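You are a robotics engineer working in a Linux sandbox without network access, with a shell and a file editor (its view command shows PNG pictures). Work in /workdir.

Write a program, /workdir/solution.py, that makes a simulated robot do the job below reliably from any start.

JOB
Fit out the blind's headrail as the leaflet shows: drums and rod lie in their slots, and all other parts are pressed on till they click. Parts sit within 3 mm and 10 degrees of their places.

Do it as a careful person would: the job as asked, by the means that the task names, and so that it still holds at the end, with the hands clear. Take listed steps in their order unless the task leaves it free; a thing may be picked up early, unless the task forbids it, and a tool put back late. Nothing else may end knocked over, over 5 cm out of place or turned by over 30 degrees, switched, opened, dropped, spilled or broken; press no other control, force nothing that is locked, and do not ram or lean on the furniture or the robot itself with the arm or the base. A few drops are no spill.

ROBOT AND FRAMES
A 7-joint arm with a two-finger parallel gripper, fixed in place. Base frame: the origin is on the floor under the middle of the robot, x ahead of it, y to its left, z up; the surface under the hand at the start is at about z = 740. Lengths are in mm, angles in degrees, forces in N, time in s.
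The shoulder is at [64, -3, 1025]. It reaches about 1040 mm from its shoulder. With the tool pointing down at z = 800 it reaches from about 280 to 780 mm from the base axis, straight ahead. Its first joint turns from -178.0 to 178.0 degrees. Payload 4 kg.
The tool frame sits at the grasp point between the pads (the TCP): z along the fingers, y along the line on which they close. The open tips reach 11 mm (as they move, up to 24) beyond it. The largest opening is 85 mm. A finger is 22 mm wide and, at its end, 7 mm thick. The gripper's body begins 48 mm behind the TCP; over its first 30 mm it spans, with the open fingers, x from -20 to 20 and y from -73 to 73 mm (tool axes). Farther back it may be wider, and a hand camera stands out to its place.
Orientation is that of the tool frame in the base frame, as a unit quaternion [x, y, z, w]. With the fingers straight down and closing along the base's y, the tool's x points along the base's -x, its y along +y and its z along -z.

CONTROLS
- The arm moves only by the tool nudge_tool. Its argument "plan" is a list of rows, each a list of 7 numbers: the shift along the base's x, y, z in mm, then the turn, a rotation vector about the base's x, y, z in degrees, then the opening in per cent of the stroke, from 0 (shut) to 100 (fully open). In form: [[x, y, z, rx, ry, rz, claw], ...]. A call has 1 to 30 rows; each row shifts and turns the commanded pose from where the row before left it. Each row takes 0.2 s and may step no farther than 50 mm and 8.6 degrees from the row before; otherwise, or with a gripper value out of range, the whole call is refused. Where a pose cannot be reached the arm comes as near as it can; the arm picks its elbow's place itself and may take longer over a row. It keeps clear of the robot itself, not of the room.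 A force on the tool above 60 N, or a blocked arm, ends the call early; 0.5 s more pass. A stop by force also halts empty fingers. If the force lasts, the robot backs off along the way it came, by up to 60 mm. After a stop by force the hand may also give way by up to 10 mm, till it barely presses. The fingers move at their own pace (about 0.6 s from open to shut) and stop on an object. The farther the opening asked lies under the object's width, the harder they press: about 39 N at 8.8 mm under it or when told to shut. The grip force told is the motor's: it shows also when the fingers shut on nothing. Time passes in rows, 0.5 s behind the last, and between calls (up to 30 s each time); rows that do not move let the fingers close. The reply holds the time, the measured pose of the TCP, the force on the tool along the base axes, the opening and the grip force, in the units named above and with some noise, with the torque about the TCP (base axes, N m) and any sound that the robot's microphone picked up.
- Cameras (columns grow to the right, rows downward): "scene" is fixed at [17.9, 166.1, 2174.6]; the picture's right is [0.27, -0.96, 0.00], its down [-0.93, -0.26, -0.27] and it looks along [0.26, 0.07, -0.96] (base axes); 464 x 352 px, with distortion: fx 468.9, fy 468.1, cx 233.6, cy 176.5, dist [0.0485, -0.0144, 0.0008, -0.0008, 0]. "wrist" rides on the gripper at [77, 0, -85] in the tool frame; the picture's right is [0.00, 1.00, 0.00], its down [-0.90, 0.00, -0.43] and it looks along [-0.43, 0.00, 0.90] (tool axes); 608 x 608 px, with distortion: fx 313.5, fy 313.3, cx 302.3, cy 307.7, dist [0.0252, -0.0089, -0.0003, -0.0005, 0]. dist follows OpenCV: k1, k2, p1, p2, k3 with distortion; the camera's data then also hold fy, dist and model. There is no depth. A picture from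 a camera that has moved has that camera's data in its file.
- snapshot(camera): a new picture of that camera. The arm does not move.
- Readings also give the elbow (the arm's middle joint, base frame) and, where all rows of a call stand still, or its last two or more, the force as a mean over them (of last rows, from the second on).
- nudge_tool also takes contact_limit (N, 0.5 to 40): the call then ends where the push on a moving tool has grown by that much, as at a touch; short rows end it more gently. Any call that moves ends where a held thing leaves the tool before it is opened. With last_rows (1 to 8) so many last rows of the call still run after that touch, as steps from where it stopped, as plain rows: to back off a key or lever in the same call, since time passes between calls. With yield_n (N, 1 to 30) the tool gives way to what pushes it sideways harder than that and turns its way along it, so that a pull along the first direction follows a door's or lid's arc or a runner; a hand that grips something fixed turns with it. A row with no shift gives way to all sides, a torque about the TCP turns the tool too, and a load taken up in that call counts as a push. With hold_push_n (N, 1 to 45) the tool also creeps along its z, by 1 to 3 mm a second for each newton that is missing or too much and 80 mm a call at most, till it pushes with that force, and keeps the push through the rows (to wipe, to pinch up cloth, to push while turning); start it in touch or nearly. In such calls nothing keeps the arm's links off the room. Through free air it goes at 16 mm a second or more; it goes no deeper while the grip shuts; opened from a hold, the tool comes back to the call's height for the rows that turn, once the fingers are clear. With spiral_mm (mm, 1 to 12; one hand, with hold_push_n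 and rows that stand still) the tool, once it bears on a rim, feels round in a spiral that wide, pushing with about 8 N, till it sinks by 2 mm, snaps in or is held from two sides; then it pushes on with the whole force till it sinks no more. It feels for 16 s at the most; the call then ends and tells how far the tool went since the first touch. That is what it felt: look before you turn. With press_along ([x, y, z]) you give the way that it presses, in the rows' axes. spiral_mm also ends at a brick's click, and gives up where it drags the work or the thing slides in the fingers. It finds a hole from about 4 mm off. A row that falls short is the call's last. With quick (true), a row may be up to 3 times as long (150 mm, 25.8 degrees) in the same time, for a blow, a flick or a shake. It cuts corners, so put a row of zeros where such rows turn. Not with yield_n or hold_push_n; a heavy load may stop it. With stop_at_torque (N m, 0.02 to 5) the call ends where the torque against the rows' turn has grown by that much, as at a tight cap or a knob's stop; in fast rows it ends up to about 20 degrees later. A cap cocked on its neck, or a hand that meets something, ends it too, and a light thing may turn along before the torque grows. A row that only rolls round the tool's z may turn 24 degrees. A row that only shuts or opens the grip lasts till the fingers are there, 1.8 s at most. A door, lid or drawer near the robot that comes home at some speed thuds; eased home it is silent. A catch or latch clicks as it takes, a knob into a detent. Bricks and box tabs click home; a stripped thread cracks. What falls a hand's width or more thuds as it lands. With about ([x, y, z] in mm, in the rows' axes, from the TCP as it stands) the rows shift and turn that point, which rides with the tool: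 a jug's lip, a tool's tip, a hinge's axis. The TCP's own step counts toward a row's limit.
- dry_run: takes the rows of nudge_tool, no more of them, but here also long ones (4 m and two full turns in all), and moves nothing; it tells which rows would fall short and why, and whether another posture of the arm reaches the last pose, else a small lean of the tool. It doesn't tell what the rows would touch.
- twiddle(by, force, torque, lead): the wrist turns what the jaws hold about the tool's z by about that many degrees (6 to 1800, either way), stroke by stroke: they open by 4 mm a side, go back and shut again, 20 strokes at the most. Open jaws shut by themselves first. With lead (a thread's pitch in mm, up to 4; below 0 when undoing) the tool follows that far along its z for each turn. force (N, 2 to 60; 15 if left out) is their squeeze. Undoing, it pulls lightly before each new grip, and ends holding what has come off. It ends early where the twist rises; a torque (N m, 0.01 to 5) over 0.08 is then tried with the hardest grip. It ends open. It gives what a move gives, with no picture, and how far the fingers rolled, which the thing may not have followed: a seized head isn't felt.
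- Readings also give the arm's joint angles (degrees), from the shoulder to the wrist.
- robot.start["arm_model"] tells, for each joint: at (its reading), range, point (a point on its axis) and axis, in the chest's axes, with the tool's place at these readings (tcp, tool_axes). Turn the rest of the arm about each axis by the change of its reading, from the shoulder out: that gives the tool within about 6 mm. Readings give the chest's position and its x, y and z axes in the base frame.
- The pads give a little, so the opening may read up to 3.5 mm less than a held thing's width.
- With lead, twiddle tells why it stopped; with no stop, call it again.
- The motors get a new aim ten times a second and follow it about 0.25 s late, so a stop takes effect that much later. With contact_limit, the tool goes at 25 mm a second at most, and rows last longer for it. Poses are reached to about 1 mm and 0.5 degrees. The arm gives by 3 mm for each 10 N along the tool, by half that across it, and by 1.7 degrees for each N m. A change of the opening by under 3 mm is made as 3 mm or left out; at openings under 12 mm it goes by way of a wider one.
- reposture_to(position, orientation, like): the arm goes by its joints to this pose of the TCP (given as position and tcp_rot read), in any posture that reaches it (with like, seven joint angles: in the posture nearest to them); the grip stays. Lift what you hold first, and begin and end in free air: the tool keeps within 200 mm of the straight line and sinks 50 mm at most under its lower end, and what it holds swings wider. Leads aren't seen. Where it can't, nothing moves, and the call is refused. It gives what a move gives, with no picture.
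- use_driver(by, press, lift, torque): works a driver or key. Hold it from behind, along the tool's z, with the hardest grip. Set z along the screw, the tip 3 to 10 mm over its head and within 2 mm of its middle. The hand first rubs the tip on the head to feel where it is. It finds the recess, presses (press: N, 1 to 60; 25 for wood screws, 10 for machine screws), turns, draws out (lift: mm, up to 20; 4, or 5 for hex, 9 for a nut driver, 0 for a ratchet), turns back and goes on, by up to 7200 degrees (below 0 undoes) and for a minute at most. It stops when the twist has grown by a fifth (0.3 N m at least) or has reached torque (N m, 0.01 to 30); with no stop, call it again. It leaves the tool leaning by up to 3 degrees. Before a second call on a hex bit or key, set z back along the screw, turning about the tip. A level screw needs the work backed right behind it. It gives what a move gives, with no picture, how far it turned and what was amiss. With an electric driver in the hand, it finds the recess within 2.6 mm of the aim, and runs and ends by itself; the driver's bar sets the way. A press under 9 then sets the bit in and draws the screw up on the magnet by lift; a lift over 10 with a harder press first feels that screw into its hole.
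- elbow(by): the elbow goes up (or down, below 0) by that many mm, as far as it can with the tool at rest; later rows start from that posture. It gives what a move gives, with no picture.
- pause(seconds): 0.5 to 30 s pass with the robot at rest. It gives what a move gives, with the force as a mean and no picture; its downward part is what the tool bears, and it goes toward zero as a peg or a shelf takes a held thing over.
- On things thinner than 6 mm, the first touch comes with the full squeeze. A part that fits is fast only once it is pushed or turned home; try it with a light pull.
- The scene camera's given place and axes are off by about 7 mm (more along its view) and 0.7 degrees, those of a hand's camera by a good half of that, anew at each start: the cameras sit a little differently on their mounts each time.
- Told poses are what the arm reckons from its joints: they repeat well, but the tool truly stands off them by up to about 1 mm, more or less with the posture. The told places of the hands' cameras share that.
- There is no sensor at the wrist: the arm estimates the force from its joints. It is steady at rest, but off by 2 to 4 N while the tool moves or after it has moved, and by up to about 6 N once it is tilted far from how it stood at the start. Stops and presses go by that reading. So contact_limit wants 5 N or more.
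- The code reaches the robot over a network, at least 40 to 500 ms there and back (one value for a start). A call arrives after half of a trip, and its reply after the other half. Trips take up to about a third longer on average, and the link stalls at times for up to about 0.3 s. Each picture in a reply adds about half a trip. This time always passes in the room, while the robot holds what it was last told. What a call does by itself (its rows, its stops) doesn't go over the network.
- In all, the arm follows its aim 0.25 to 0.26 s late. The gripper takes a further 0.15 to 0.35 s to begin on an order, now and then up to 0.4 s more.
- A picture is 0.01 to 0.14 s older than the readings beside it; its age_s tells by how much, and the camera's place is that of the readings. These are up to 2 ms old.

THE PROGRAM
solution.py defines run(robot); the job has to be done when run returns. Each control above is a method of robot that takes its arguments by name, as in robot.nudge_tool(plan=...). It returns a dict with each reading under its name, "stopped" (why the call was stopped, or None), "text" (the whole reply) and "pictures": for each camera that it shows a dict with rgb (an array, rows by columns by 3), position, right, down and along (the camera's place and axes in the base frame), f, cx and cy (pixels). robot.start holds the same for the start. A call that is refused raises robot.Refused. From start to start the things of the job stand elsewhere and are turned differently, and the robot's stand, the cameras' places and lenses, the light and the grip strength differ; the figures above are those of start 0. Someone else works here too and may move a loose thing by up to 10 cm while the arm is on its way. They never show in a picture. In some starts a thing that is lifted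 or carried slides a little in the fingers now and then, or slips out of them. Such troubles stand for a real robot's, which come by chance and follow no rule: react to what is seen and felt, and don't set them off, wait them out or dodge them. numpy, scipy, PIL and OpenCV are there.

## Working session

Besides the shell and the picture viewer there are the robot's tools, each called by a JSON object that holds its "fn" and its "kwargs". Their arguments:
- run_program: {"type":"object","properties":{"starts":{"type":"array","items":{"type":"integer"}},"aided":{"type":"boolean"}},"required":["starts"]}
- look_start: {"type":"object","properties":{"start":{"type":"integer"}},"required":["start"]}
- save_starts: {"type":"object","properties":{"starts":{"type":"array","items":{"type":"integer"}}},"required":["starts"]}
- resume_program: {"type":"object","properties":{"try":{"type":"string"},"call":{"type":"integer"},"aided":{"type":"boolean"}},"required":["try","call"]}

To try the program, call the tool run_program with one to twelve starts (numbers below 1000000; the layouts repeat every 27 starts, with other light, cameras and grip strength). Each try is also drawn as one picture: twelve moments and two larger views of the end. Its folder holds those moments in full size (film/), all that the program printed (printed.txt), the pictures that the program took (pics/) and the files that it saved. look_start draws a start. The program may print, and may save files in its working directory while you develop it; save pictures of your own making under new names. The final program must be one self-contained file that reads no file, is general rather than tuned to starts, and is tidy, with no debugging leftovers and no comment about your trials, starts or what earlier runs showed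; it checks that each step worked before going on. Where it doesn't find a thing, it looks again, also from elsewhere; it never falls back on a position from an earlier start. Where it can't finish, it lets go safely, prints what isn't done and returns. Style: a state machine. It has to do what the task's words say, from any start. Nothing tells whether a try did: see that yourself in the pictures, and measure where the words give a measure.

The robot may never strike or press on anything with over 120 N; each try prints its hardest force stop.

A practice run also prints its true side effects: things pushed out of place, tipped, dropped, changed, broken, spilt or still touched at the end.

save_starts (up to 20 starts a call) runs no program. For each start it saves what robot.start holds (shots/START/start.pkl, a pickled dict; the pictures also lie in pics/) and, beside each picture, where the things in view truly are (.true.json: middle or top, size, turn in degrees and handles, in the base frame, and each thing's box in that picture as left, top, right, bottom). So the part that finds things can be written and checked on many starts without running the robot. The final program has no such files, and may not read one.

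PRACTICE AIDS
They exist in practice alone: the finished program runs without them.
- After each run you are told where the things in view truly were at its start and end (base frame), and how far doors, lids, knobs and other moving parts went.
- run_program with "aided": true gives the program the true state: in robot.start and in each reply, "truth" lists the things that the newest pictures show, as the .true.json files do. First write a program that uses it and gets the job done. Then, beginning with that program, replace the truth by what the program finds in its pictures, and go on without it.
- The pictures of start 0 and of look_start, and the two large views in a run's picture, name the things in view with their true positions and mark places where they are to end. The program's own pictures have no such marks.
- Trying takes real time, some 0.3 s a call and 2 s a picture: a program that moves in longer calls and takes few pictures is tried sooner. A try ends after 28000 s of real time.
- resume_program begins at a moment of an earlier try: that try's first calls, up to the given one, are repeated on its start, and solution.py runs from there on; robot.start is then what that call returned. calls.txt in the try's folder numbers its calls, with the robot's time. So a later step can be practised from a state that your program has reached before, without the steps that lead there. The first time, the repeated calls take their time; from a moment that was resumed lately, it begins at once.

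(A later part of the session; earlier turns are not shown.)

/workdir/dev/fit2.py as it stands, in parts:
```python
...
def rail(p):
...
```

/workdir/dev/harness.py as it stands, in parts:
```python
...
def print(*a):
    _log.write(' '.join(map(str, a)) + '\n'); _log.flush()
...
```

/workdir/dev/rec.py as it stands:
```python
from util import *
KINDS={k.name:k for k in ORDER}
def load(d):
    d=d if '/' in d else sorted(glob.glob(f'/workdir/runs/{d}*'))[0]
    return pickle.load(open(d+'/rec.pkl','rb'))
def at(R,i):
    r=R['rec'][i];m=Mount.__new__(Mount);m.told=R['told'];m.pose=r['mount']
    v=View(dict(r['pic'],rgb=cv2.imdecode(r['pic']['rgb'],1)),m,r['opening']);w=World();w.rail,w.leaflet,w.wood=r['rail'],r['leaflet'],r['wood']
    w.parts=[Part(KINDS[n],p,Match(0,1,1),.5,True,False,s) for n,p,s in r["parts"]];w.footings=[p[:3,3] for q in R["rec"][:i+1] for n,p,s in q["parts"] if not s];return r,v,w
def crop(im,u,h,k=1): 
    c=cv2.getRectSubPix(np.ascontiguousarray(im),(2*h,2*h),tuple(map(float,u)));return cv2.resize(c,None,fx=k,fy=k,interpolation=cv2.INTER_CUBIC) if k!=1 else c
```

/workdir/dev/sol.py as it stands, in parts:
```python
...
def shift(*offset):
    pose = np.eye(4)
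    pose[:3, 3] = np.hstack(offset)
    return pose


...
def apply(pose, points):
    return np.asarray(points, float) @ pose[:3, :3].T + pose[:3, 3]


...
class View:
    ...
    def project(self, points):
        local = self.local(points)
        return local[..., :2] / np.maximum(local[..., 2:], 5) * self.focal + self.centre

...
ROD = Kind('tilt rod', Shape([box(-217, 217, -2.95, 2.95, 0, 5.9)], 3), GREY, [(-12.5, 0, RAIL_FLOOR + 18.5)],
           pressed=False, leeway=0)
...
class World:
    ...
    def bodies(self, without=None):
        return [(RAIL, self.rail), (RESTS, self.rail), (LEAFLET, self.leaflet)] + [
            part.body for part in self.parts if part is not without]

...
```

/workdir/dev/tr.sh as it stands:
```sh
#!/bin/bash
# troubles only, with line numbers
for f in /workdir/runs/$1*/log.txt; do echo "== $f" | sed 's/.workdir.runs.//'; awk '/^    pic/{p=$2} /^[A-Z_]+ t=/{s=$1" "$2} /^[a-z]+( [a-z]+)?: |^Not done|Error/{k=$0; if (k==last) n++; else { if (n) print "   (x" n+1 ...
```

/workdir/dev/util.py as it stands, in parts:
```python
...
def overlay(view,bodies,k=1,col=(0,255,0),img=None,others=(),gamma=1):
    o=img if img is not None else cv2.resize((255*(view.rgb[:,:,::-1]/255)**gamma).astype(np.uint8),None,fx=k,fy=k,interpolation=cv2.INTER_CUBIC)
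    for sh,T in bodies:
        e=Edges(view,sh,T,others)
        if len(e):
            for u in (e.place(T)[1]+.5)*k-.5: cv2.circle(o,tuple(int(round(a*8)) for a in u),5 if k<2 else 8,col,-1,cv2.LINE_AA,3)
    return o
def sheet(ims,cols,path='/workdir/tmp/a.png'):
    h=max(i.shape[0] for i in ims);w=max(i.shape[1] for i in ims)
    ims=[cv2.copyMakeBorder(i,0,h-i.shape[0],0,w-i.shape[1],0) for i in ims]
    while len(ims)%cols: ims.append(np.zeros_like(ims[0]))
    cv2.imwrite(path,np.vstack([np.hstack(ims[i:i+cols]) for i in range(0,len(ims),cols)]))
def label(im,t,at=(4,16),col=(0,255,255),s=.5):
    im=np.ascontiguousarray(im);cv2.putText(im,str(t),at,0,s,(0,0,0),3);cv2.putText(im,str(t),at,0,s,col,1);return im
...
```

{"fn": "run_program", "kwargs": {"starts": [122,123,124,125,126,127,128,129], "aided": true}}

```text
start 122: the program ran to its end; ended at 1933 s after 982 calls; force stops 0; side effects: none; picture: runs/022_start122/film.png
truly, at the start (base frame, mm): ladder drum middle [420.0, 191.0, 753.0], turned -46.0 degrees; ladder drum middle [543.0, 169.0, 753.0], turned -15.0 degrees; ladder drum middle [562.0, 75.0, 753.0], turned -180.0 degrees; tilt rod middle [518.0, 475.0, 759.0], turned -45.0 degrees; drum cradle middle [151.0, 583.0, 755.0], turned -70.0 degrees; drum cradle middle [215.0, 697.0, 755.0], turned -36.0 degrees; drum cradle middle [475.0, 450.0, 755.0], turned 107.0 degrees; tilt gear middle [211.0, 525.0, 755.0], turned -172.0 degrees; cord lock middle [772.0, 177.0, 756.0], turned -152.0 degrees; drum clip middle [267.0, 632.0, 752.0], turned -132.0 degrees; drum clip middle [348.0, 381.0, 752.0], turned 131.0 degrees; drum clip middle [232.0, 785.0, 752.0], turned -154.0 degrees; end brace middle [394.0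, 297.0, 747.0], turned 122.0 degrees; end brace middle [194.0, 403.0, 747.0], turned 134.0 degrees; valance hook middle [849.0, 328.0, 750.0], turned -85.0 degrees; valance hook middle [359.0, 237.0, 750.0], turned -42.0 degrees
truly, at the end (base frame, mm): ladder drum middle [332.0, 509.0, 780.0], turned -45.0 degrees; ladder drum middle [442.0, 401.0, 780.0], turned 135.0 degrees; ladder drum middle [552.0, 290.0, 780.0], turned -45.0 degrees; tilt rod middle [433.0, 409.0, 779.0], turned 135.0 degrees; drum cradle middle [552.0, 290.0, 773.0], turned -45.0 degrees; drum cradle middle [442.0, 400.0, 773.0], turned 135.0 degrees; drum cradle middle [332.0, 509.0, 773.0], turned -45.0 degrees; tilt gear middle [285.0, 556.0, 781.0], turned -45.0 degrees; cord lock middle [600.0, 241.0, 781.0], turned -45.0 degrees; drum clip middle [442.0, 401.0, 792.0], turned -45.0 degrees; drum clip middle [332.0, 509.0, 792.0], turned -45.0 degrees; drum clip middle [552.0, 290.0, 792.0], turned -45.0 degrees; end brace middle [632.0, 209.0, 782.0], turned -45.0 degrees; end brace middle [252.0, 590.0, 782.0], turned -45.0 degrees; valance hook middle [556.0, 238.0, 793.0], turned -45.0 degrees; valance hook middle [280.0, 514.0, 793.0], turned -45.0 degrees
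left 0 troubles 1 cpu 269

start 123: the program ran to its end; ended at 1751 s after 905 calls; force stops 0; side effects: none; picture: runs/022_start123/film.png
truly, at the start (base frame, mm): ladder drum middle [459.0, 187.0, 753.0], turned 138.0 degrees; ladder drum middle [517.0, -24.0, 753.0], turned 78.0 degrees; ladder drum middle [682.0, -63.0, 753.0], turned -6.0 degrees; tilt rod middle [518.0, 404.0, 759.0], turned -45.0 degrees; drum cradle middle [356.0, 124.0, 755.0], turned -96.0 degrees; drum cradle middle [167.0, 602.0, 755.0], turned -98.0 degrees; drum cradle middle [143.0, 439.0, 755.0], turned -135.0 degrees; tilt gear middle [273.0, 355.0, 755.0], turned -90.0 degrees; cord lock middle [488.0, 81.0, 756.0], turned -95.0 degrees; drum clip middle [323.0, 525.0, 752.0], turned 132.0 degrees; drum clip middle [113.0, 371.0, 752.0], turned 90.0 degrees; drum clip middle [400.0, 625.0, 752.0], turned 179.0 degrees; end brace middle [266.0, 243.0, 747.0], turned 48.0 degrees; end brace middle [415.0, 244.0, 747.0], turned 164.0 degrees; valance hook middle [786.0, 183.0, 750.0], turned -19.0 degrees; valance hook middle [624.0, 22.0, 750.0], turned -64.0 degrees
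truly, at the end (base frame, mm): ladder drum middle [332.0, 439.0, 780.0], turned 135.0 degrees; ladder drum middle [442.0, 329.0, 780.0], turned 135.0 degrees; ladder drum middle [552.0, 219.0, 780.0], turned -45.0 degrees; tilt rod middle [433.0, 338.0, 779.0], turned 135.0 degrees; drum cradle middle [442.0, 329.0, 773.0], turned 135.0 degrees; drum cradle middle [552.0, 219.0, 773.0], turned 135.0 degrees; drum cradle middle [332.0, 438.0, 773.0], turned 135.0 degrees; tilt gear middle [285.0, 486.0, 781.0], turned -45.0 degrees; cord lock middle [600.0, 170.0, 781.0], turned -45.0 degrees; drum clip middle [332.0, 439.0, 792.0], turned -45.0 degrees; drum clip middle [552.0, 219.0, 792.0], turned -45.0 degrees; drum clip middle [442.0, 329.0, 792.0], turned -45.0 degrees; end brace middle [252.0, 519.0, 782.0], turned -45.0 degrees; end brace middle [632.0, 139.0, 782.0], turned -45.0 degrees; valance hook middle [556.0, 167.0, 793.0], turned -45.0 degrees; valance hook middle [383.0, 340.0, 793.0], turned -45.0 degrees
left 0 troubles 2 cpu 251

start 124: the program ran to its end; ended at 2391 s after 1084 calls; force stops 0; side effects: none; picture: runs/022_start124/film.png
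truly, at the start (base frame, mm): ladder drum middle [300.0, -305.0, 753.0], turned 42.0 degrees; ladder drum middle [197.0, -533.0, 753.0], turned 11.0 degrees; ladder drum middle [121.0, -443.0, 753.0], turned -10.0 degrees; tilt rod middle [369.0, -624.0, 759.0], turned -135.0 degrees; drum cradle middle [479.0, -268.0, 755.0], turned -6.0 degrees; drum cradle middle [545.0, -530.0, 755.0], turned -53.0 degrees; drum cradle middle [400.0, -227.0, 755.0], turned -138.0 degrees; tilt gear middle [643.0, -399.0, 755.0], turned 79.0 degrees; cord lock middle [70.0, -601.0, 756.0], turned -50.0 degrees; drum clip middle [361.0, -370.0, 752.0], turned 57.0 degrees; drum clip middle [509.0, -197.0, 752.0], turned -116.0 degrees; drum clip middle [299.0, -460.0, 752.0], turned -117.0 degrees; end brace middle [456.0, -477.0, 764.0], turned 8.0 degrees; end brace middle [197.0, -400.0, 747.0], turned 119.0 degrees; valance hook middle [103.0, -775.0, 750.0], turned -66.0 degrees; valance hook middle [298.0, -626.0, 750.0], turned -41.0 degrees
truly, at the end (base frame, mm): ladder drum middle [403.0, -438.0, 780.0], turned 45.0 degrees; ladder drum middle [293.0, -548.0, 780.0], turned 45.0 degrees; ladder drum middle [183.0, -658.0, 780.0], turned -135.0 degrees; tilt rod middle [302.0, -540.0, 779.0], turned -135.0 degrees; drum cradle middle [293.0, -548.0, 773.0], turned 45.0 degrees; drum cradle middle [403.0, -438.0, 773.0], turned 45.0 degrees; drum cradle middle [184.0, -658.0, 773.0], turned 45.0 degrees; tilt gear middle [450.0, -391.0, 781.0], turned -135.0 degrees; cord lock middle [135.0, -706.0, 781.0], turned 45.0 degrees; drum clip middle [403.0, -438.0, 792.0], turned -135.0 degrees; drum clip middle [183.0, -658.0, 792.0], turned -135.0 degrees; drum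 clip middle [293.0, -548.0, 792.0], turned -135.0 degrees; end brace middle [484.0, -358.0, 782.0], turned -135.0 degrees; end brace middle [103.0, -738.0, 782.0], turned 45.0 degrees; valance hook middle [408.0, -387.0, 793.0], turned -135.0 degrees; valance hook middle [132.0, -662.0, 793.0], turned -135.0 degrees
left 0 troubles 5 cpu 381

start 125: the program ran to its end; ended at 2428 s after 1179 calls; force stops 0; side effects: none; picture: runs/022_start125/film.png
truly, at the start (base frame, mm): ladder drum middle [271.0, 442.0, 753.0], turned 68.0 degrees; ladder drum middle [660.0, 90.0, 753.0], turned -149.0 degrees; ladder drum middle [470.0, 67.0, 753.0], turned -15.0 degrees; tilt rod middle [518.0, 475.0, 759.0], turned -45.0 degrees; drum cradle middle [110.0, 623.0, 755.0], turned -136.0 degrees; drum cradle middle [349.0, 574.0, 755.0], turned -169.0 degrees; drum cradle middle [212.0, 390.0, 755.0], turned -146.0 degrees; tilt gear middle [247.0, 659.0, 755.0], turned 44.0 degrees; cord lock middle [744.0, 146.0, 756.0], turned 129.0 degrees; drum clip middle [393.0, 762.0, 752.0], turned 63.0 degrees; drum clip middle [385.0, 682.0, 752.0], turned 75.0 degrees; drum clip middle [227.0, 736.0, 752.0], turned -168.0 degrees; end brace middle [379.0, 371.0, 747.0], turned 15.0 degrees; end brace middle [581.0, 60.0, 747.0], turned -76.0 degrees; valance hook middle [641.0, 259.0, 750.0], turned 89.0 degrees; valance hook middle [699.0, 205.0, 750.0], turned -41.0 degrees
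truly, at the end (base frame, mm): ladder drum middle [332.0, 510.0, 780.0], turned -45.0 degrees; ladder drum middle [441.0, 400.0, 780.0], turned 135.0 degrees; ladder drum middle [552.0, 290.0, 780.0], turned 135.0 degrees; tilt rod middle [434.0, 408.0, 779.0], turned 135.0 degrees; drum cradle middle [552.0, 290.0, 773.0], turned 135.0 degrees; drum cradle middle [332.0, 509.0, 773.0], turned 135.0 degrees; drum cradle middle [442.0, 400.0, 773.0], turned 135.0 degrees; tilt gear middle [285.0, 556.0, 781.0], turned -45.0 degrees; cord lock middle [600.0, 241.0, 781.0], turned 135.0 degrees; drum clip middle [441.0, 400.0, 792.0], turned -45.0 degrees; drum clip middle [332.0, 510.0, 792.0], turned -45.0 degrees; drum clip middle [552.0, 290.0, 792.0], turned -45.0 degrees; end brace middle [252.0, 590.0, 782.0], turned -45.0 degrees; end brace middle [632.0, 209.0, 782.0], turned -45.0 degrees; valance hook middle [383.0, 411.0, 793.0], turned -45.0 degrees; valance hook middle [556.0, 238.0, 793.0], turned -45.0 degrees
left 0 troubles 3 cpu 369

start 126: the program ran to its end; ended at 2263 s after 1168 calls; force stops 0; side effects: none; picture: runs/022_start126/film.png
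truly, at the start (base frame, mm): ladder drum middle [264.0, -717.0, 753.0], turned -121.0 degrees; ladder drum middle [141.0, -456.0, 753.0], turned -3.0 degrees; ladder drum middle [415.0, -425.0, 753.0], turned -29.0 degrees; tilt rod middle [404.0, -518.0, 759.0], turned -135.0 degrees; drum cradle middle [606.0, -341.0, 755.0], turned -52.0 degrees; drum cradle middle [582.0, -65.0, 755.0], turned 24.0 degrees; drum cradle middle [206.0, -362.0, 755.0], turned 157.0 degrees; tilt gear middle [512.0, -336.0, 755.0], turned 115.0 degrees; cord lock middle [-12.0, -563.0, 756.0], turned 21.0 degrees; drum clip middle [262.0, -304.0, 752.0], turned 170.0 degrees; drum clip middle [341.0, -175.0, 752.0], turned -103.0 degrees; drum clip middle [324.0, -246.0, 752.0], turned -89.0 degrees; end brace middle [476.0, -203.0, 747.0], turned -180.0 degrees; end brace middle [75.0, -619.0, 747.0], turned -105.0 degrees; valance hook middle [192.0, -731.0, 750.0], turned -80.0 degrees; valance hook middle [185.0, -662.0, 750.0], turned 2.0 degrees
truly, at the end (base frame, mm): ladder drum middle [220.0, -551.0, 780.0], turned -135.0 degrees; ladder drum middle [330.0, -442.0, 780.0], turned 45.0 degrees; ladder drum middle [439.0, -332.0, 780.0], turned 45.0 degrees; tilt rod middle [338.0, -433.0, 779.0], turned -135.0 degrees; drum cradle middle [438.0, -332.0, 773.0], turned 45.0 degrees; drum cradle middle [219.0, -552.0, 773.0], turned -135.0 degrees; drum cradle middle [329.0, -442.0, 773.0], turned -135.0 degrees; tilt gear middle [486.0, -285.0, 781.0], turned -135.0 degrees; cord lock middle [170.0, -600.0, 781.0], turned -135.0 degrees; drum clip middle [439.0, -332.0, 792.0], turned -135.0 degrees; drum clip middle [220.0, -551.0, 792.0], turned -135.0 degrees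; drum clip middle [330.0, -442.0, 792.0], turned 45.0 degrees; end brace middle [519.0, -252.0, 782.0], turned -135.0 degrees; end brace middle [139.0, -632.0, 782.0], turned -135.0 degrees; valance hook middle [443.0, -280.0, 793.0], turned -135.0 degrees; valance hook middle [340.0, -383.0, 793.0], turned -135.0 degrees
left 0 troubles 5 cpu 344

start 127: the program ran to its end; ended at 2176 s after 1043 calls; force stops 0; side effects: none; picture: runs/022_start127/film.png
truly, at the start (base frame, mm): ladder drum middle [580.0, 86.0, 753.0], turned -16.0 degrees; ladder drum middle [543.0, 149.0, 753.0], turned -54.0 degrees; ladder drum middle [615.0, 15.0, 753.0], turned 64.0 degrees; tilt rod middle [481.0, 474.0, 758.0], turned -39.0 degrees; drum cradle middle [67.0, 523.0, 755.0], turned -135.0 degrees; drum cradle middle [218.0, 731.0, 755.0], turned -174.0 degrees; drum cradle middle [314.0, 266.0, 755.0], turned -165.0 degrees; tilt gear middle [144.0, 473.0, 755.0], turned -151.0 degrees; cord lock middle [761.0, 167.0, 756.0], turned -41.0 degrees; drum clip middle [398.0, 697.0, 752.0], turned -3.0 degrees; drum clip middle [273.0, 397.0, 752.0], turned 91.0 degrees; drum clip middle [54.0, 619.0, 752.0], turned 0.0 degrees; end brace middle [316.0, 646.0, 747.0], turned -89.0 degrees; end brace middle [382.0, 218.0, 747.0], turned 86.0 degrees; valance hook middle [684.0, 87.0, 750.0], turned -65.0 degrees; valance hook middle [741.0, 263.0, 750.0], turned -87.0 degrees
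truly, at the end (base frame, mm): ladder drum middle [442.0, 400.0, 780.0], turned 135.0 degrees; ladder drum middle [332.0, 510.0, 780.0], turned -45.0 degrees; ladder drum middle [552.0, 290.0, 780.0], turned -45.0 degrees; tilt rod middle [433.0, 409.0, 779.0], turned -45.0 degrees; drum cradle middle [442.0, 400.0, 773.0], turned -45.0 degrees; drum cradle middle [552.0, 290.0, 773.0], turned 135.0 degrees; drum cradle middle [332.0, 509.0, 773.0], turned 135.0 degrees; tilt gear middle [285.0, 556.0, 781.0], turned -45.0 degrees; cord lock middle [600.0, 241.0, 781.0], turned 135.0 degrees; drum clip middle [332.0, 510.0, 792.0], turned -45.0 degrees; drum clip middle [552.0, 290.0, 792.0], turned -45.0 degrees; drum clip middle [442.0, 400.0, 792.0], turned -45.0 degrees; end brace middle [252.0, 590.0, 782.0], turned -45.0 degrees; end brace middle [632.0, 209.0, 782.0], turned -45.0 degrees; valance hook middle [383.0, 411.0, 793.0], turned -45.0 degrees; valance hook middle [556.0, 238.0, 793.0], turned -45.0 degrees
left 0 troubles 4 cpu 345

start 128: the program ran to its end; ended at 3568 s after 1958 calls; force stops 0; side effects: blind hook is still touched; picture: runs/022_start128/film.png
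truly, at the start (base frame, mm): ladder drum middle [351.0, 174.0, 753.0], turned 123.0 degrees; ladder drum middle [296.0, 345.0, 753.0], turned -81.0 degrees; ladder drum middle [291.0, 212.0, 753.0], turned -166.0 degrees; tilt rod middle [447.0, 475.0, 759.0], turned -45.0 degrees; drum cradle middle [114.0, 787.0, 755.0], turned -2.0 degrees; drum cradle middle [364.0, 316.0, 755.0], turned -156.0 degrees; drum cradle middle [91.0, 588.0, 755.0], turned -171.0 degrees; tilt gear middle [231.0, 663.0, 755.0], turned -81.0 degrees; cord lock middle [658.0, 253.0, 756.0], turned -11.0 degrees; drum clip middle [385.0, 473.0, 752.0], turned 92.0 degrees; drum clip middle [145.0, 486.0, 752.0], turned -128.0 degrees; drum clip middle [216.0, 805.0, 752.0], turned 130.0 degrees; end brace middle [236.0, 397.0, 747.0], turned -169.0 degrees; end brace middle [119.0, 393.0, 747.0], turned -154.0 degrees; valance hook middle [823.0, 173.0, 750.0], turned 41.0 degrees; valance hook middle [446.0, 176.0, 750.0], turned 118.0 degrees
truly, at the end (base frame, mm): ladder drum middle [261.0, 510.0, 780.0], turned -45.0 degrees; ladder drum middle [371.0, 400.0, 780.0], turned -45.0 degrees; ladder drum middle [481.0, 291.0, 780.0], turned -45.0 degrees; tilt rod middle [362.0, 409.0, 779.0], turned 135.0 degrees; drum cradle middle [481.0, 290.0, 773.0], turned -45.0 degrees; drum cradle middle [371.0, 400.0, 773.0], turned 135.0 degrees; drum cradle middle [262.0, 509.0, 773.0], turned 135.0 degrees; tilt gear middle [214.0, 556.0, 781.0], turned -45.0 degrees; cord lock middle [530.0, 241.0, 781.0], turned -45.0 degrees; drum clip middle [371.0, 400.0, 792.0], turned -45.0 degrees; drum clip middle [261.0, 510.0, 792.0], turned -45.0 degrees; drum clip middle [481.0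, 291.0, 792.0], turned -45.0 degrees; end brace middle [181.0, 590.0, 782.0], turned -45.0 degrees; end brace middle [562.0, 210.0, 782.0], turned -45.0 degrees; valance hook middle [673.0, 206.0, 755.0], turned -80.0 degrees; valance hook middle [210.0, 514.0, 793.0], turned -45.0 degrees
 = f(self)
  File "solution.py", line 2286, in recover
    self.plan_set_down()
    ~~~~~~~~~~~~~~~~~~^^
  File "solution.py", line 2156, in plan_set_down
    self.plan = self.planner.set_down(Part(self.kind, self.arm.pose @ self.held), self.grip_as_it_is())
                                                                                  ~~~~~~~~~~~~~~~~~~^^
  File "solution.py", line 2133, in grip_as_it_is
    return Grip(inv(self.held), self.width, 0, self.plan.grip.flat)
                                               ^^^^^^^^^^^^^^
AttributeError: 'NoneType' object has no attribute 'grip'

left 2 troubles 9 cpu 536

start 129: the program ran to its end; ended at 2134 s after 1002 calls; force stops 0; side effects: none; picture: runs/022_start129/film.png
truly, at the start (base frame, mm): ladder drum middle [549.0, -155.0, 753.0], turned 24.0 degrees; ladder drum middle [665.0, -284.0, 753.0], turned 124.0 degrees; ladder drum middle [617.0, -438.0, 753.0], turned 178.0 degrees; tilt rod middle [752.0, 20.0, 759.0], turned -90.0 degrees; drum cradle middle [518.0, 111.0, 755.0], turned -179.0 degrees; drum cradle middle [595.0, 462.0, 755.0], turned -71.0 degrees; drum cradle middle [511.0, 193.0, 755.0], turned 104.0 degrees; tilt gear middle [715.0, 400.0, 755.0], turned 70.0 degrees; cord lock middle [471.0, -145.0, 756.0], turned 165.0 degrees; drum clip middle [552.0, 337.0, 752.0], turned -84.0 degrees; drum clip middle [796.0, 78.0, 752.0], turned 110.0 degrees; drum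 clip middle [566.0, 260.0, 752.0], turned 175.0 degrees; end brace middle [547.0, 10.0, 747.0], turned -39.0 degrees; end brace middle [431.0, 74.0, 747.0], turned 57.0 degrees; valance hook middle [442.0, 1.0, 750.0], turned 179.0 degrees; valance hook middle [698.0, -165.0, 750.0], turned 102.0 degrees
truly, at the end (base frame, mm): ladder drum middle [646.0, -134.0, 780.0], turned -90.0 degrees; ladder drum middle [645.0, 176.0, 780.0], turned -90.0 degrees; ladder drum middle [646.0, 20.0, 780.0], turned -90.0 degrees; tilt rod middle [645.0, 33.0, 779.0], turned 90.0 degrees; drum cradle middle [645.0, 20.0, 773.0], turned 90.0 degrees; drum cradle middle [645.0, -135.0, 773.0], turned -90.0 degrees; drum cradle middle [645.0, 175.0, 773.0], turned 90.0 degrees; tilt gear middle [645.0, 242.0, 781.0], turned -90.0 degrees; cord lock middle [645.0, -204.0, 781.0], turned -90.0 degrees; drum clip middle [646.0, -134.0, 792.0], turned -90.0 degrees; drum clip middle [646.0, 20.0, 792.0], turned -90.0 degrees; drum clip middle [645.0, 176.0, 792.0], turned -90.0 degrees; end brace middle [645.0, 289.0, 782.0], turned -90.0 degrees; end brace middle [645.0, -249.0, 782.0], turned 90.0 degrees; valance hook middle [611.0, 215.0, 793.0], turned -90.0 degrees; valance hook middle [611.0, 70.0, 793.0], turned -90.0 degrees
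left 0 troubles 3 cpu 288
```

```bash
cd /workdir/dev; ./tr.sh 022; for d in ../runs/022*; do grep -c "heard" $d/log.txt; done | tr '\n' ' '
```

```text
== 022_start122/log.txt
88 p17 APPROACH t=155 drum cradle: it has moved
== 022_start123/log.txt
522 p74 VERIFY t=713 tilt rod: it does not lie in its seat
537 p75 GRASP t=733 tilt rod: the fingers did not shut on it as planned
== 022_start124/log.txt
340 p47 SET_DOWN t=567 cord lock: it touched down too early
387 p53 CARRY t=640 cord lock: it slipped out of the fingers
455 p63 EXAMINE t=717 ladder drum: it does not lie where it was seen
   (x3)
== 022_start125/log.txt
129 p22 GRASP t=229 drum cradle: the fingers did not shut on it as planned
== 022_start126/log.txt
650 p91 GRASP t=877 drum clip: the fingers did not shut on it as planned
680 p95 CARRY t=921 drum clip: it slipped out of the fingers
   (x3)
1554 p209 CARRY t=2081 valance hook: it slipped out of the fingers
== 022_start127/log.txt
217 p33 EXAMINE t=337 tilt gear: it does not lie where it was seen
558 p79 VERIFY t=848 tilt rod: it does not lie in its seat
574 p80 GRASP t=875 tilt rod: the fingers did not shut on it as planned
   (x2)
== 022_start128/log.txt
242 p35 CARRY t=389 tilt gear: it slipped out of the fingers
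1164 p156 INSERT t=1640 end brace: it has moved in the fingers
1240 p169 INSERT t=1678 end brace: it does not go in
1287 p177 INSERT t=1750 end brace: it has moved in the fingers
1529 p210 SET_DOWN t=2067 valance hook: it touched down too early
1532 p210 RECOVER t=2071 valance hook: it slipped out of the fingers
   (x2)
2800 p399 CARRY t=3564 valance hook: there is no place to set it down
2822 p400 RECOVER t=3566 AttributeError: 'NoneType' object has no attribute 'grip'
== 022_start129/log.txt
679 p98 CARRY t=974 drum clip: it slipped out of the fingers
13 13 13 13 14 13 10 14 
```

```bash
cd /workdir/dev; sed -n 505,590p ../runs/022_start123/log.txt | grep -v "^    [0-9].*c0 " | cut -c1-150 | head -70; echo ======; sed -n 545,640p ../runs/022_start127/log.txt | grep -v "^    [0-9]" | cut -c1-150
```

```text
INSERT t=703 tilt rod (-12.5, 0, 36.5)
    343 [0.0 0.0 0.0 0.0 0.0 0.0] c14 -> [416.9 354.3 797.9] F[-0.7 -1.6 1.4] o12.0 
    344 [0.0 0.0 10.0 0.0 0.0 0.0] c14 -> [416.9 354.2 808.1] F[-1.2 -0.1 -2.4] o12.0 
    345 [0.0 0.0 36.2 0.0 0.0 0.0] c14 -> [416.5 354.2 845.0] F[-0.5 -0.2 -2.6] o12.0 
VERIFY t=713 tilt rod (-12.5, 0, 36.5)
    346 repo -> [308.4 392.3 886.1] F[-0.5 -0.1 -1.1] o12.0 
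    347 repo -> [267.8 391.8 831.7] F[-0.2 0.1 -0.2] o12.0 
    pic 73
    349 [216.9 -213.6 0.0 0.0 0.0 -39.5] c14 -> [484.9 178.8 831.3] F[-0.6 0.5 -0.2] o12.0 
    pic 74
  verify [0.0 0.3 -0.3 -0.0 -0.0 -0.0] support 0.51 322
  verify [1.0 -1.5 -0.6 0.2 0.2 -0.2] support 0.69 325
  verify [0.4 -0.5 -0.5 -0.2 -0.2 0.2] support 0.36 340
  verify [-0.1 -0.0 0.1 -0.1 -0.1 0.1] support 0.35 349
tilt rod: it does not lie in its seat
RECOVER t=724 tilt rod (-12.5, 0, 36.5)
    351 [0.0 0.0 7.8 0.0 0.0 0.0] c14 -> [484.7 178.8 839.0] F[-0.5 0.0 -1.3] o12.0 
CHOOSE t=725 tilt rod (-12.5, 0, 36.5)
APPROACH t=725 tilt rod (-12.5, 0, 36.5)
    352 [0.0 0.0 0.0 0.0 0.0 0.0] c18 -> [484.8 179.0 839.1] F[-0.6 0.0 -1.5] o14.8 
    353 [-67.2 174.2 5.8 -20.8 3.9 111.7] c18 -> [416.8 352.8 844.7] F[-0.1 -0.9 -1.4] o14.8 
    pic 75
  plan table axis [-0.0 1.0 0.0] lean 0>1 tip [-28.1 -0.0 -0.6] w6.0 slack 9 PINCH edges 0.69 path 5
GRASP t=733 tilt rod (-12.5, 0, 36.5)
    355 [0.9 0.2 0.0 -0.2 -0.3 0.2] c18 -> [418.3 352.6 845.0] F[-0.4 -0.3 -1.6] o14.8 
    356 [-0.2 0.1 -18.0 0.0 0.0 0.0] c18 -> [417.4 353.2 827.1] F[-0.3 -0.2 -0.4] o14.8 
    357 [0.1 -0.0 -22.5 0.0 0.0 0.0] c18 -> [418.1 353.1 804.4] F[0.7 0.5 0.4] o14.8 
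    359 [0.0 0.0 0.0 0.0 0.0 0.0] c18 -> [418.2 353.1 805.1] F[-0.3 0.5 -0.1] o14.8 
tilt rod: the fingers did not shut on it as planned
RECOVER t=740 tilt rod (-12.5, 0, 36.5)
    360 [0.0 0.0 40.4 0.0 0.0 0.0] c18 -> [417.9 352.7 845.5] F[-1.0 -1.1 -1.7] o14.8 
    361 [13.6 -25.5 286.6 0.0 0.1 -93.3] c18 -> [430.2 327.6 1130.6] F[-0.3 -0.8 -2.0] o14.8 
    pic 76
    363 [-162.2 64.4 -299.0 19.9 -15.2 20.8] c18 -> [268.2 391.9 831.9] F[-0.8 -0.4 -1.2] o14.8 
    pic 77
    365 [216.7 -213.4 -0.3 -0.2 -0.0 -39.4] c18 -> [486.4 178.9 831.4] F[-1.5 -0.2 -0.2] o14.8 
    pic 78
CHOOSE t=755 tilt rod (-12.5, 0, 36.5)
EXAMINE t=755 drum clip (-155, 0, 35.3)
    367 [-173.7 326.4 29.3 -27.2 28.3 40.7] c18 -> [313.0 504.4 861.3] F[-0.7 -1.1 -1.8] o14.8 
    pic 79
    369 [31.6 -45.4 -23.1 21.2 -21.1 93.9] c18 -> [344.5 460.1 838.2] F[-1.6 2.0 -0.6] o14.8 
    pic 80
  study True drum clip  at [-222.6 54.0 11.7] up [1.0 0.0 -0.0] was [1.0 0.0 -0.0] moved 0.3 edges 0.76 colour 0.91
CHOOSE t=768 drum clip (-155, 0, 35.3)
APPROACH t=768 drum clip (-155, 0, 35.3)
    371 [0.0 0.0 0.0 0.0 0.0 0.0] c27 -> [345.4 460.0 838.4] F[-1.8 1.9 -0.8] o22.8 
    372 [-28.4 71.4 2.9 -3.6 25.3 -111.7] c27 -> [317.0 531.7 840.7] F[-1.3 -0.5 -0.5] o22.8 
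    pic 81
  plan table axis [0.0 0.0 -1.0] lean 0>0 tip [-9.0 0.0 25.4] w14.4 slack 9 flat edges 0.75 path 6
GRASP t=779 drum clip (-155, 0, 35.3)
    374 [-1.2 -0.3 0.0 0.0 -0.0 -0.3] c27 -> [315.7 531.5 841.1] F[-1.4 -0.7 -0.8] o22.8 
    375 [0.0 -0.0 -17.7 0.0 -0.0 0.1] c27 -> [316.4 531.5 823.3] F[-1.2 -0.1 0.0] o22.8 
    376 [-0.2 -0.0 -56.4 0.0 -0.0 0.1] c27 -> [316.0 531.3 766.4] F[-1.2 -0.4 -1.6] o22.8 
CARRY t=791 drum clip (-155, 0, 35.3)
    pic 82
  track [-0.4 0.0 -0.1 -0.0 0.1 0.0] edges 0.71 colour 0.66
SET_DOWN t=793 drum clip (-155, 0, 35.3)
    386 [0.0 0.0 0.0 0.0 0.0 0.0] c36 -> [197.1 402.6 764.6] F[-0.3 1.2 0.6] o30.4 
    387 [0.0 0.0 10.0 0.0 0.0 0.0] c36 -> [196.8 402.7 774.9] F[-1.7 0.3 -2.8] o30.4 
    388 [0.0 0.0 61.9 0.0 0.0 0.0] c36 -> [196.7 402.6 837.0] F[-0.9 -0.1 -1.9] o30.4 
    pic 83
CHOOSE t=805 drum clip (-155, 0, 35.3)
EXAMINE t=805 drum clip (-155, 0, 35.3)
    390 [0.5 -26.1 23.6 -12.9 7.4 20.9] c36 -> [197.1 376.2 859.9] F[-1.2 -0.8 -1.8] o30.4 
    pic 84
    392 [-16.8 -48.2 -24.7 28.2 -9.8 -0.1] c36 -> [180.6 328.2 835.3] F[-0.6 -0.2 -1.2] o30.4 
    pic 85
  study True drum clip  at [-215.8 -119.5 11.9] up [1.0 -0.0 0.0] was [1.0 -0.0 0.0] moved 0.4 edges 0.79 colour 0.96
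CHOOSE t=809 drum clip (-155, 0, 35.3)
======
VERIFY t=848 tilt rod (-12.5, 0, 36.5)
    pic 78
    pic 79
  verify [-0.1 0.1 2.5 -0.0 -0.0 0.0] support 0.57 326
  verify [0.0 0.4 0.5 0.3 0.3 -0.3] support 0.68 312
  verify [-0.6 0.4 -0.2 0.0 0.0 -0.0] support 0.37 340
  verify [0.1 -0.1 0.4 -0.2 -0.2 0.2] support 0.34 339
tilt rod: it does not lie in its seat
RECOVER t=861 tilt rod (-12.5, 0, 36.5)
CHOOSE t=862 tilt rod (-12.5, 0, 36.5)
APPROACH t=862 tilt rod (-12.5, 0, 36.5)
    pic 80
  plan table axis [-0.0 1.0 0.0] lean 0>1 tip [-26.1 -0.0 0.0] w6.0 slack 9 PINCH edges 0.68 path 5
GRASP t=875 tilt rod (-12.5, 0, 36.5)
tilt rod: the fingers did not shut on it as planned
RECOVER t=882 tilt rod (-12.5, 0, 36.5)
    pic 81
    pic 82
    pic 83
CHOOSE t=897 tilt rod (-12.5, 0, 36.5)
APPROACH t=897 tilt rod (-12.5, 0, 36.5)
    pic 84
  plan table axis [0.0 -1.0 -0.0] lean 0>1 tip [-26.1 -0.0 0.0] w6.0 slack 9 PINCH edges 0.71 path 5
GRASP t=911 tilt rod (-12.5, 0, 36.5)
tilt rod: the fingers did not shut on it as planned
RECOVER t=919 tilt rod (-12.5, 0, 36.5)
    pic 85
    pic 86
    pic 87
CHOOSE t=934 tilt rod (-12.5, 0, 36.5)
APPROACH t=934 tilt rod (-12.5, 0, 36.5)
    pic 88
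  plan table axis [0.0 -1.0 -0.0] lean 0>1 tip [-26.1 -0.0 -1.4] w6.0 slack 9 PINCH edges 0.69 path 5
GRASP t=944 tilt rod (-12.5, 0, 36.5)
CARRY t=955 tilt rod (-12.5, 0, 36.5)
    pic 89
  track [3.4 0.4 10.5 -0.1 -0.0 -0.4] edges 0.67 colour 0.64
SET_DOWN t=956 tilt rod (-12.5, 0, 36.5)
    pic 90
CHOOSE t=968 tilt rod (-12.5, 0, 36.5)
EXAMINE t=968 tilt rod (-12.5, 0, 36.5)
    pic 91
    pic 92
    pic 93
CHOOSE t=980 tilt rod (-12.5, 0, 36.5)
APPROACH t=980 tilt rod (-12.5, 0, 36.5)
```

```bash
cd /workdir/dev; cat > t45.py <<'E'
from rec import *
ims=[]
for run,ii in (('022_start123',(73,74)),('022_start127',(78,79))):
    R=load(run)
    for i,end in zip(ii,(-180,180)):
        r,v,w=at(R,i); w.parts=[p for p in w.parts if p.kind is not ROD]
        print([t['middle'] for t in r['truth'] if 'rod' in t['name']] if r['truth'] and 'name' in r['truth'][0] else r['truth'][:1])
        seat=w.rail@shift(ROD.seats[0]); u=v.project(apply(seat,[end*.8,0,0]))
        raw=cv2.resize((255*(v.rgb[:,:,::-1]/255)**.8).astype(np.uint8),None,fx=2,fy=2,interpolation=cv2.INTER_CUBIC)
        ims.append(np.vstack([label(crop(raw,u*2,200),f'{run} {i}'),crop(overlay(v,[(ROD.shape,seat)],k=2,others=w.bodies(),gamma=.8),u*2,200)]))
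sheet(ims,4)
E
python3 t45.py
```

```text
Traceback (most recent call last):
  File "/workdir/dev/t45.py", line 7, in <module>
    print([t['middle'] for t in r['truth'] if 'rod' in t['name']] if r['truth'] and 'name' in r['truth'][0] else r['truth'][:1])
           ~^^^^^^^^^^
KeyError: 'middle'
```

View /workdir/tmp/a.png

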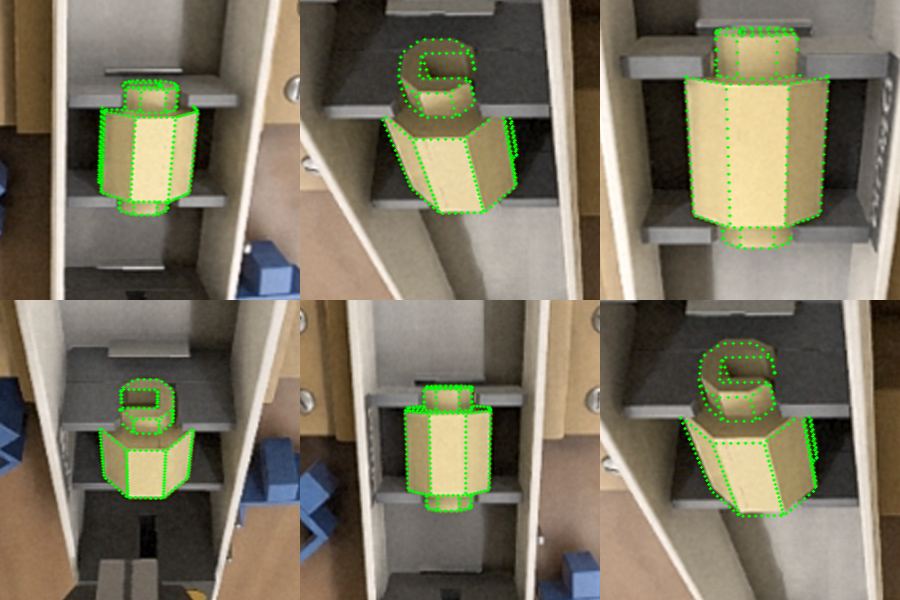

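```bash
cd /workdir/dev; sed -i "s/print(\[t\['middle'\].*/print([t for t in r['truth'] if 'rod' in t['name']], apply(w.rail@shift(ROD.seats[0]),ROD.shape.centre))/" t45.py; python3 t45.py
```

```text
[{'name': 'tilt rod', 'centre': [433.0, 338.0, 779.0], 'size': [434.0, 6.0, 6.0], 'yaw': 135.0, 'tilt': 0, 'foot_top_z': [776.0, 783.0]}] [432.92 338.24 779.57]
[{'name': 'tilt rod', 'centre': [433.0, 338.0, 779.0], 'size': [434.0, 6.0, 6.0], 'yaw': 135.0, 'tilt': 0, 'foot_top_z': [776.0, 783.0]}] [432.92 338.24 779.57]
[{'name': 'tilt rod', 'centre': [434.0, 409.0, 779.0], 'size': [434.0, 6.0, 6.0], 'yaw': -45.0, 'tilt': 0, 'foot_top_z': [776.0, 783.0]}] [433.21 407.91 779.01]
[{'name': 'tilt rod', 'centre': [434.0, 409.0, 779.0], 'size': [434.0, 6.0, 6.0], 'yaw': -45.0, 'tilt': 0, 'foot_top_z': [776.0, 783.0]}] [433.21 407.91 779.01]
```

View /workdir/tmp/a.png

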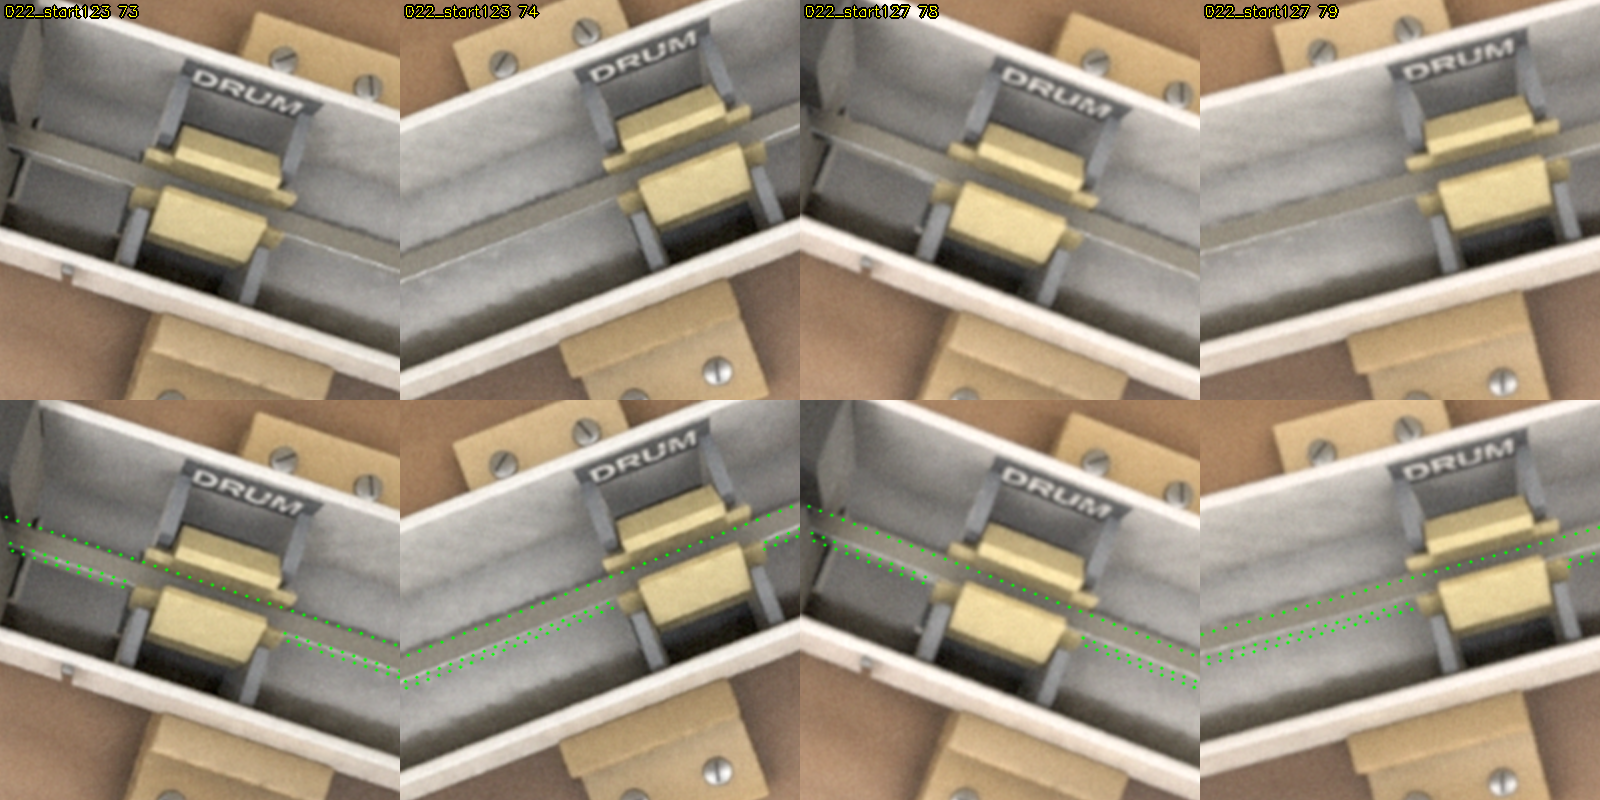

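```bash
cd /workdir/dev; sed -n 1135,1330p ../runs/022_start128/log.txt | cut -c1-135 | sed 's/stopped in row.*/STOP/' | awk 'NR<48 || !/^    [0-9]/' | head -120
```

```text
    pic 154
  track [0.2 -0.4 0.5 0.2 1.7 0.3] edges 0.83 colour 0.82
LINE_UP t=1637 end brace (269, 0, 18)
    783 [1.8 -0.9 0.0 0.1 -0.2 -0.0] c0 -> [562.1 208.6 869.5] F[0.2 -0.1 0.3] o14.0 
    784 [-0.1 0.1 -18.4 0.0 -0.0 -0.0] c0 -> [561.7 208.7 850.7] F[-1.2 -2.1 2.3] o14.0 
    pic 155
  track [0.3 -0.2 0.4 0.1 1.7 0.4] edges 0.80 colour 0.82
  rail [-0.2 -0.1 -0.9 0.0 0.0 0.0]
INSERT t=1640 end brace (269, 0, 18)
    786 [-0.2 0.1 0.0 -0.0 0.0 0.0] c0 -> [561.8 208.8 851.0] F[-1.2 -2.0 2.5] o14.0 
    787 [-0.1 0.0 -32.8 -0.0 0.1 -0.0] c0 -> [561.9 208.7 817.9] F[-1.3 -1.0 2.2] o14.0 
    788 [-0.1 0.1 -15.0 0.0 0.1 -0.0] c0 -> [561.7 209.2 804.4] F[0.7 0.0 3.6] o14.0 
    789 [0.0 0.0 -2.0 0.0 0.0 0.0] c0 -> [561.8 209.2 804.3] F[-0.2 -0.3 7.3] o14.0 
    790 [0.0 0.0 -2.0 0.0 0.0 0.0] c0 -> [561.9 209.2 804.3] F[-1.4 -0.6 11.1] o14.0 
    791 [0.0 0.0 -2.0 0.0 0.0 0.0] c0 -> [561.9 209.2 804.3] F[-2.5 -0.9 14.6] o14.0 
    792 [0.0 0.0 -2.0 0.0 0.0 0.0] c0 -> [561.9 209.2 804.3] F[-3.6 -1.2 18.2] o14.0 
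    793 [0.0 0.0 -2.0 0.0 0.0 0.0] c0 -> [561.9 209.2 804.3] F[-4.8 -1.5 21.8] o14.0 
    794 [0.0 0.0 -2.0 0.0 0.0 0.0] c0 -> [562.0 209.2 804.3] F[-5.9 -1.4 25.3] o14.0 
    795 [0.0 0.0 -2.0 0.0 0.0 0.0] c0 -> [562.0 209.1 804.2] F[-7.0 -1.7 28.8] o14.0 
    796 [0.0 0.0 -2.0 0.0 0.0 0.0] c0 -> [562.0 209.1 804.2] F[-8.2 -2.1 32.2] o14.0 
    797 [0.0 0.0 -2.0 0.0 0.0 0.0] c0 -> [562.2 209.0 802.9] F[-10.3 -3.2 34.3] o14.0 
    798 [0.0 0.0 -2.0 0.0 0.0 0.0] c0 -> [562.5 209.3 801.1] F[-9.3 -2.6 35.0] o14.0 
    799 [0.0 0.0 -2.0 0.0 0.0 0.0] c0 -> [563.0 209.5 799.1] F[-9.9 -3.2 35.0] o14.0 
    800 [0.0 0.0 -2.0 0.0 0.0 0.0] c0 -> [563.1 210.0 797.1] F[-8.0 -1.9 34.8] o14.0 
    801 [0.0 0.0 16.7 0.0 0.0 0.0] c0 -> [562.4 209.5 797.3] F[2.8 -1.0 4.1] o14.0 
    802 [0.0 0.0 8.0 0.0 0.0 0.0] c0 -> [562.0 209.9 803.0] F[2.5 3.3 -2.2] o14.0 
    803 [0.0 0.0 5.0 0.0 0.0 0.0] c0 -> [562.0 210.2 808.4] F[2.1 1.5 0.1] o14.0 
    pic 156
  track [4.7 0.0 -8.4 0.1 4.8 -0.1] edges 0.80 colour 0.72
end brace: it has moved in the fingers
RECOVER t=1670 end brace (269, 0, 18)
    805 [0.0 0.0 54.6 0.0 0.0 0.0] c0 -> [561.8 209.0 863.6] F[-1.3 -0.6 -2.9] o14.0 
    pic 157
  track [-2.4 -0.1 1.7 0.1 -1.5 -0.1] edges 0.79 colour 0.80
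CARRY t=1672 end brace (269, 0, 18)
    807 [-0.1 -0.6 0.4 2.3 -2.0 -0.3] c0 -> [562.2 208.6 863.8] F[0.3 -0.9 1.3] o14.0 
    pic 158
  track [-0.2 -0.0 0.1 -0.0 -0.1 0.1] edges 0.84 colour 0.80
LINE_UP t=1674 end brace (269, 0, 18)
    809 [-0.2 0.0 0.0 0.0 0.0 0.1] c0 -> [562.2 208.6 863.7] F[0.3 -0.8 1.2] o14.0 
    810 [-0.2 0.0 -19.8 0.1 -0.0 0.1] c0 -> [561.4 208.1 843.5] F[0.7 -0.4 2.2] o14.0 
    pic 159
  track [0.1 0.0 -0.1 -0.0 0.0 0.2] edges 0.83 colour 0.80
  rail [-0.2 0.4 -0.7 0.0 0.0 0.0]
INSERT t=1678 end brace (269, 0, 18)
    812 [0.8 1.1 0.0 0.1 -0.0 -0.1] c0 -> [562.7 209.8 844.0] F[-0.2 -2.9 0.4] o14.0 
    813 [-0.1 -0.0 -32.5 0.0 0.0 -0.1] c0 -> [561.6 209.6 833.8] F[0.9 -0.5 0.9] o14.0 STOP
    pic 160
  track [0.1 0.1 -0.1 -0.1 -0.0 0.1] edges 0.85 colour 0.79
    pic 161
  track [0.0 0.1 -0.1 -0.1 -0.1 0.1] edges 0.84 colour 0.79
    pic 162
  track [0.1 0.1 -0.1 -0.1 -0.1 0.1] edges 0.84 colour 0.80
    pic 163
  track [0.1 0.1 -0.1 -0.2 -0.2 0.1] edges 0.84 colour 0.79
    pic 164
  track [0.0 0.1 -0.1 -0.1 -0.2 0.1] edges 0.88 colour 0.79
    pic 165
  track [0.4 0.1 -0.3 -0.1 -0.1 0.1] edges 0.84 colour 0.78
    pic 166
  track [0.4 0.1 -0.3 -0.2 -0.1 0.1] edges 0.78 colour 0.77
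    pic 167
  track [0.3 0.1 -0.3 -0.1 -0.1 0.1] edges 0.83 colour 0.78
    pic 168
  track [0.4 0.0 -0.3 -0.1 0.2 0.1] edges 0.83 colour 0.78
    pic 169
  track [0.3 0.1 -0.2 -0.1 0.2 0.1] edges 0.80 colour 0.76
end brace: it does not go in
RECOVER t=1742 end brace (269, 0, 18)
    pic 170
  track [-0.1 -0.1 0.1 0.1 0.0 0.1] edges 0.85 colour 0.80
CARRY t=1744 end brace (269, 0, 18)
    pic 171
  track [-0.0 -0.1 0.0 0.1 0.1 0.0] edges 0.86 colour 0.80
LINE_UP t=1746 end brace (269, 0, 18)
    pic 172
  track [0.1 -0.0 -0.1 -0.0 0.1 0.1] edges 0.86 colour 0.79
  rail [-0.3 -0.2 -0.4 0.0 0.0 -0.0]
INSERT t=1750 end brace (269, 0, 18)
    pic 173
  track [0.1 0.1 -0.1 -0.1 0.1 0.1] edges 0.84 colour 0.79
    pic 174
  track [0.2 0.1 -0.2 -0.1 0.4 0.1] edges 0.82 colour 0.77
    pic 175
  track [0.1 0.2 -0.1 -0.2 0.4 0.1] edges 0.79 colour 0.76
    pic 176
  track [0.1 0.1 -0.1 -0.1 0.5 0.0] edges 0.77 colour 0.77
    pic 177
  track [2.0 0.0 -1.5 0.0 1.5 0.0] edges 0.79 colour 0.74
end brace: it has moved in the fingers
RECOVER t=1784 end brace (269, 0, 18)
    pic 178
  track [-1.2 -0.0 0.9 -0.0 -0.5 -0.1] edges 0.81 colour 0.79
CARRY t=1786 end brace (269, 0, 18)
    pic 179
  track [-1.3 -0.1 0.9 0.1 -0.5 -0.1] edges 0.83 colour 0.78
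SET_DOWN t=1789 end brace (269, 0, 18)
    pic 180
CHOOSE t=1803 end brace (269, 0, 18)
EXAMINE t=1803 end brace (269, 0, 18)
    pic 181
    pic 182
  study True end brace  at [351.6 62.3 23.4] up [0.0 -0.0 1.0] was [0.0 0.0 1.0] moved 0.8 edges 0.73 colour 0.94
CHOOSE t=1817 end brace (269, 0, 18)
APPROACH t=1817 end brace (269, 0, 18)
    pic 183
  plan seat axis [1.0 0.0 0.0] lean 0>0 tip [0.0 0.0 22.1] w13.8 slack 16 flat edges 0.73 path 5
GRASP t=1825 end brace (269, 0, 18)
CARRY t=1835 end brace (269, 0, 18)
    pic 184
  track [1.7 -0.0 1.2 -0.0 2.8 -0.1] edges 0.78 colour 0.80
```

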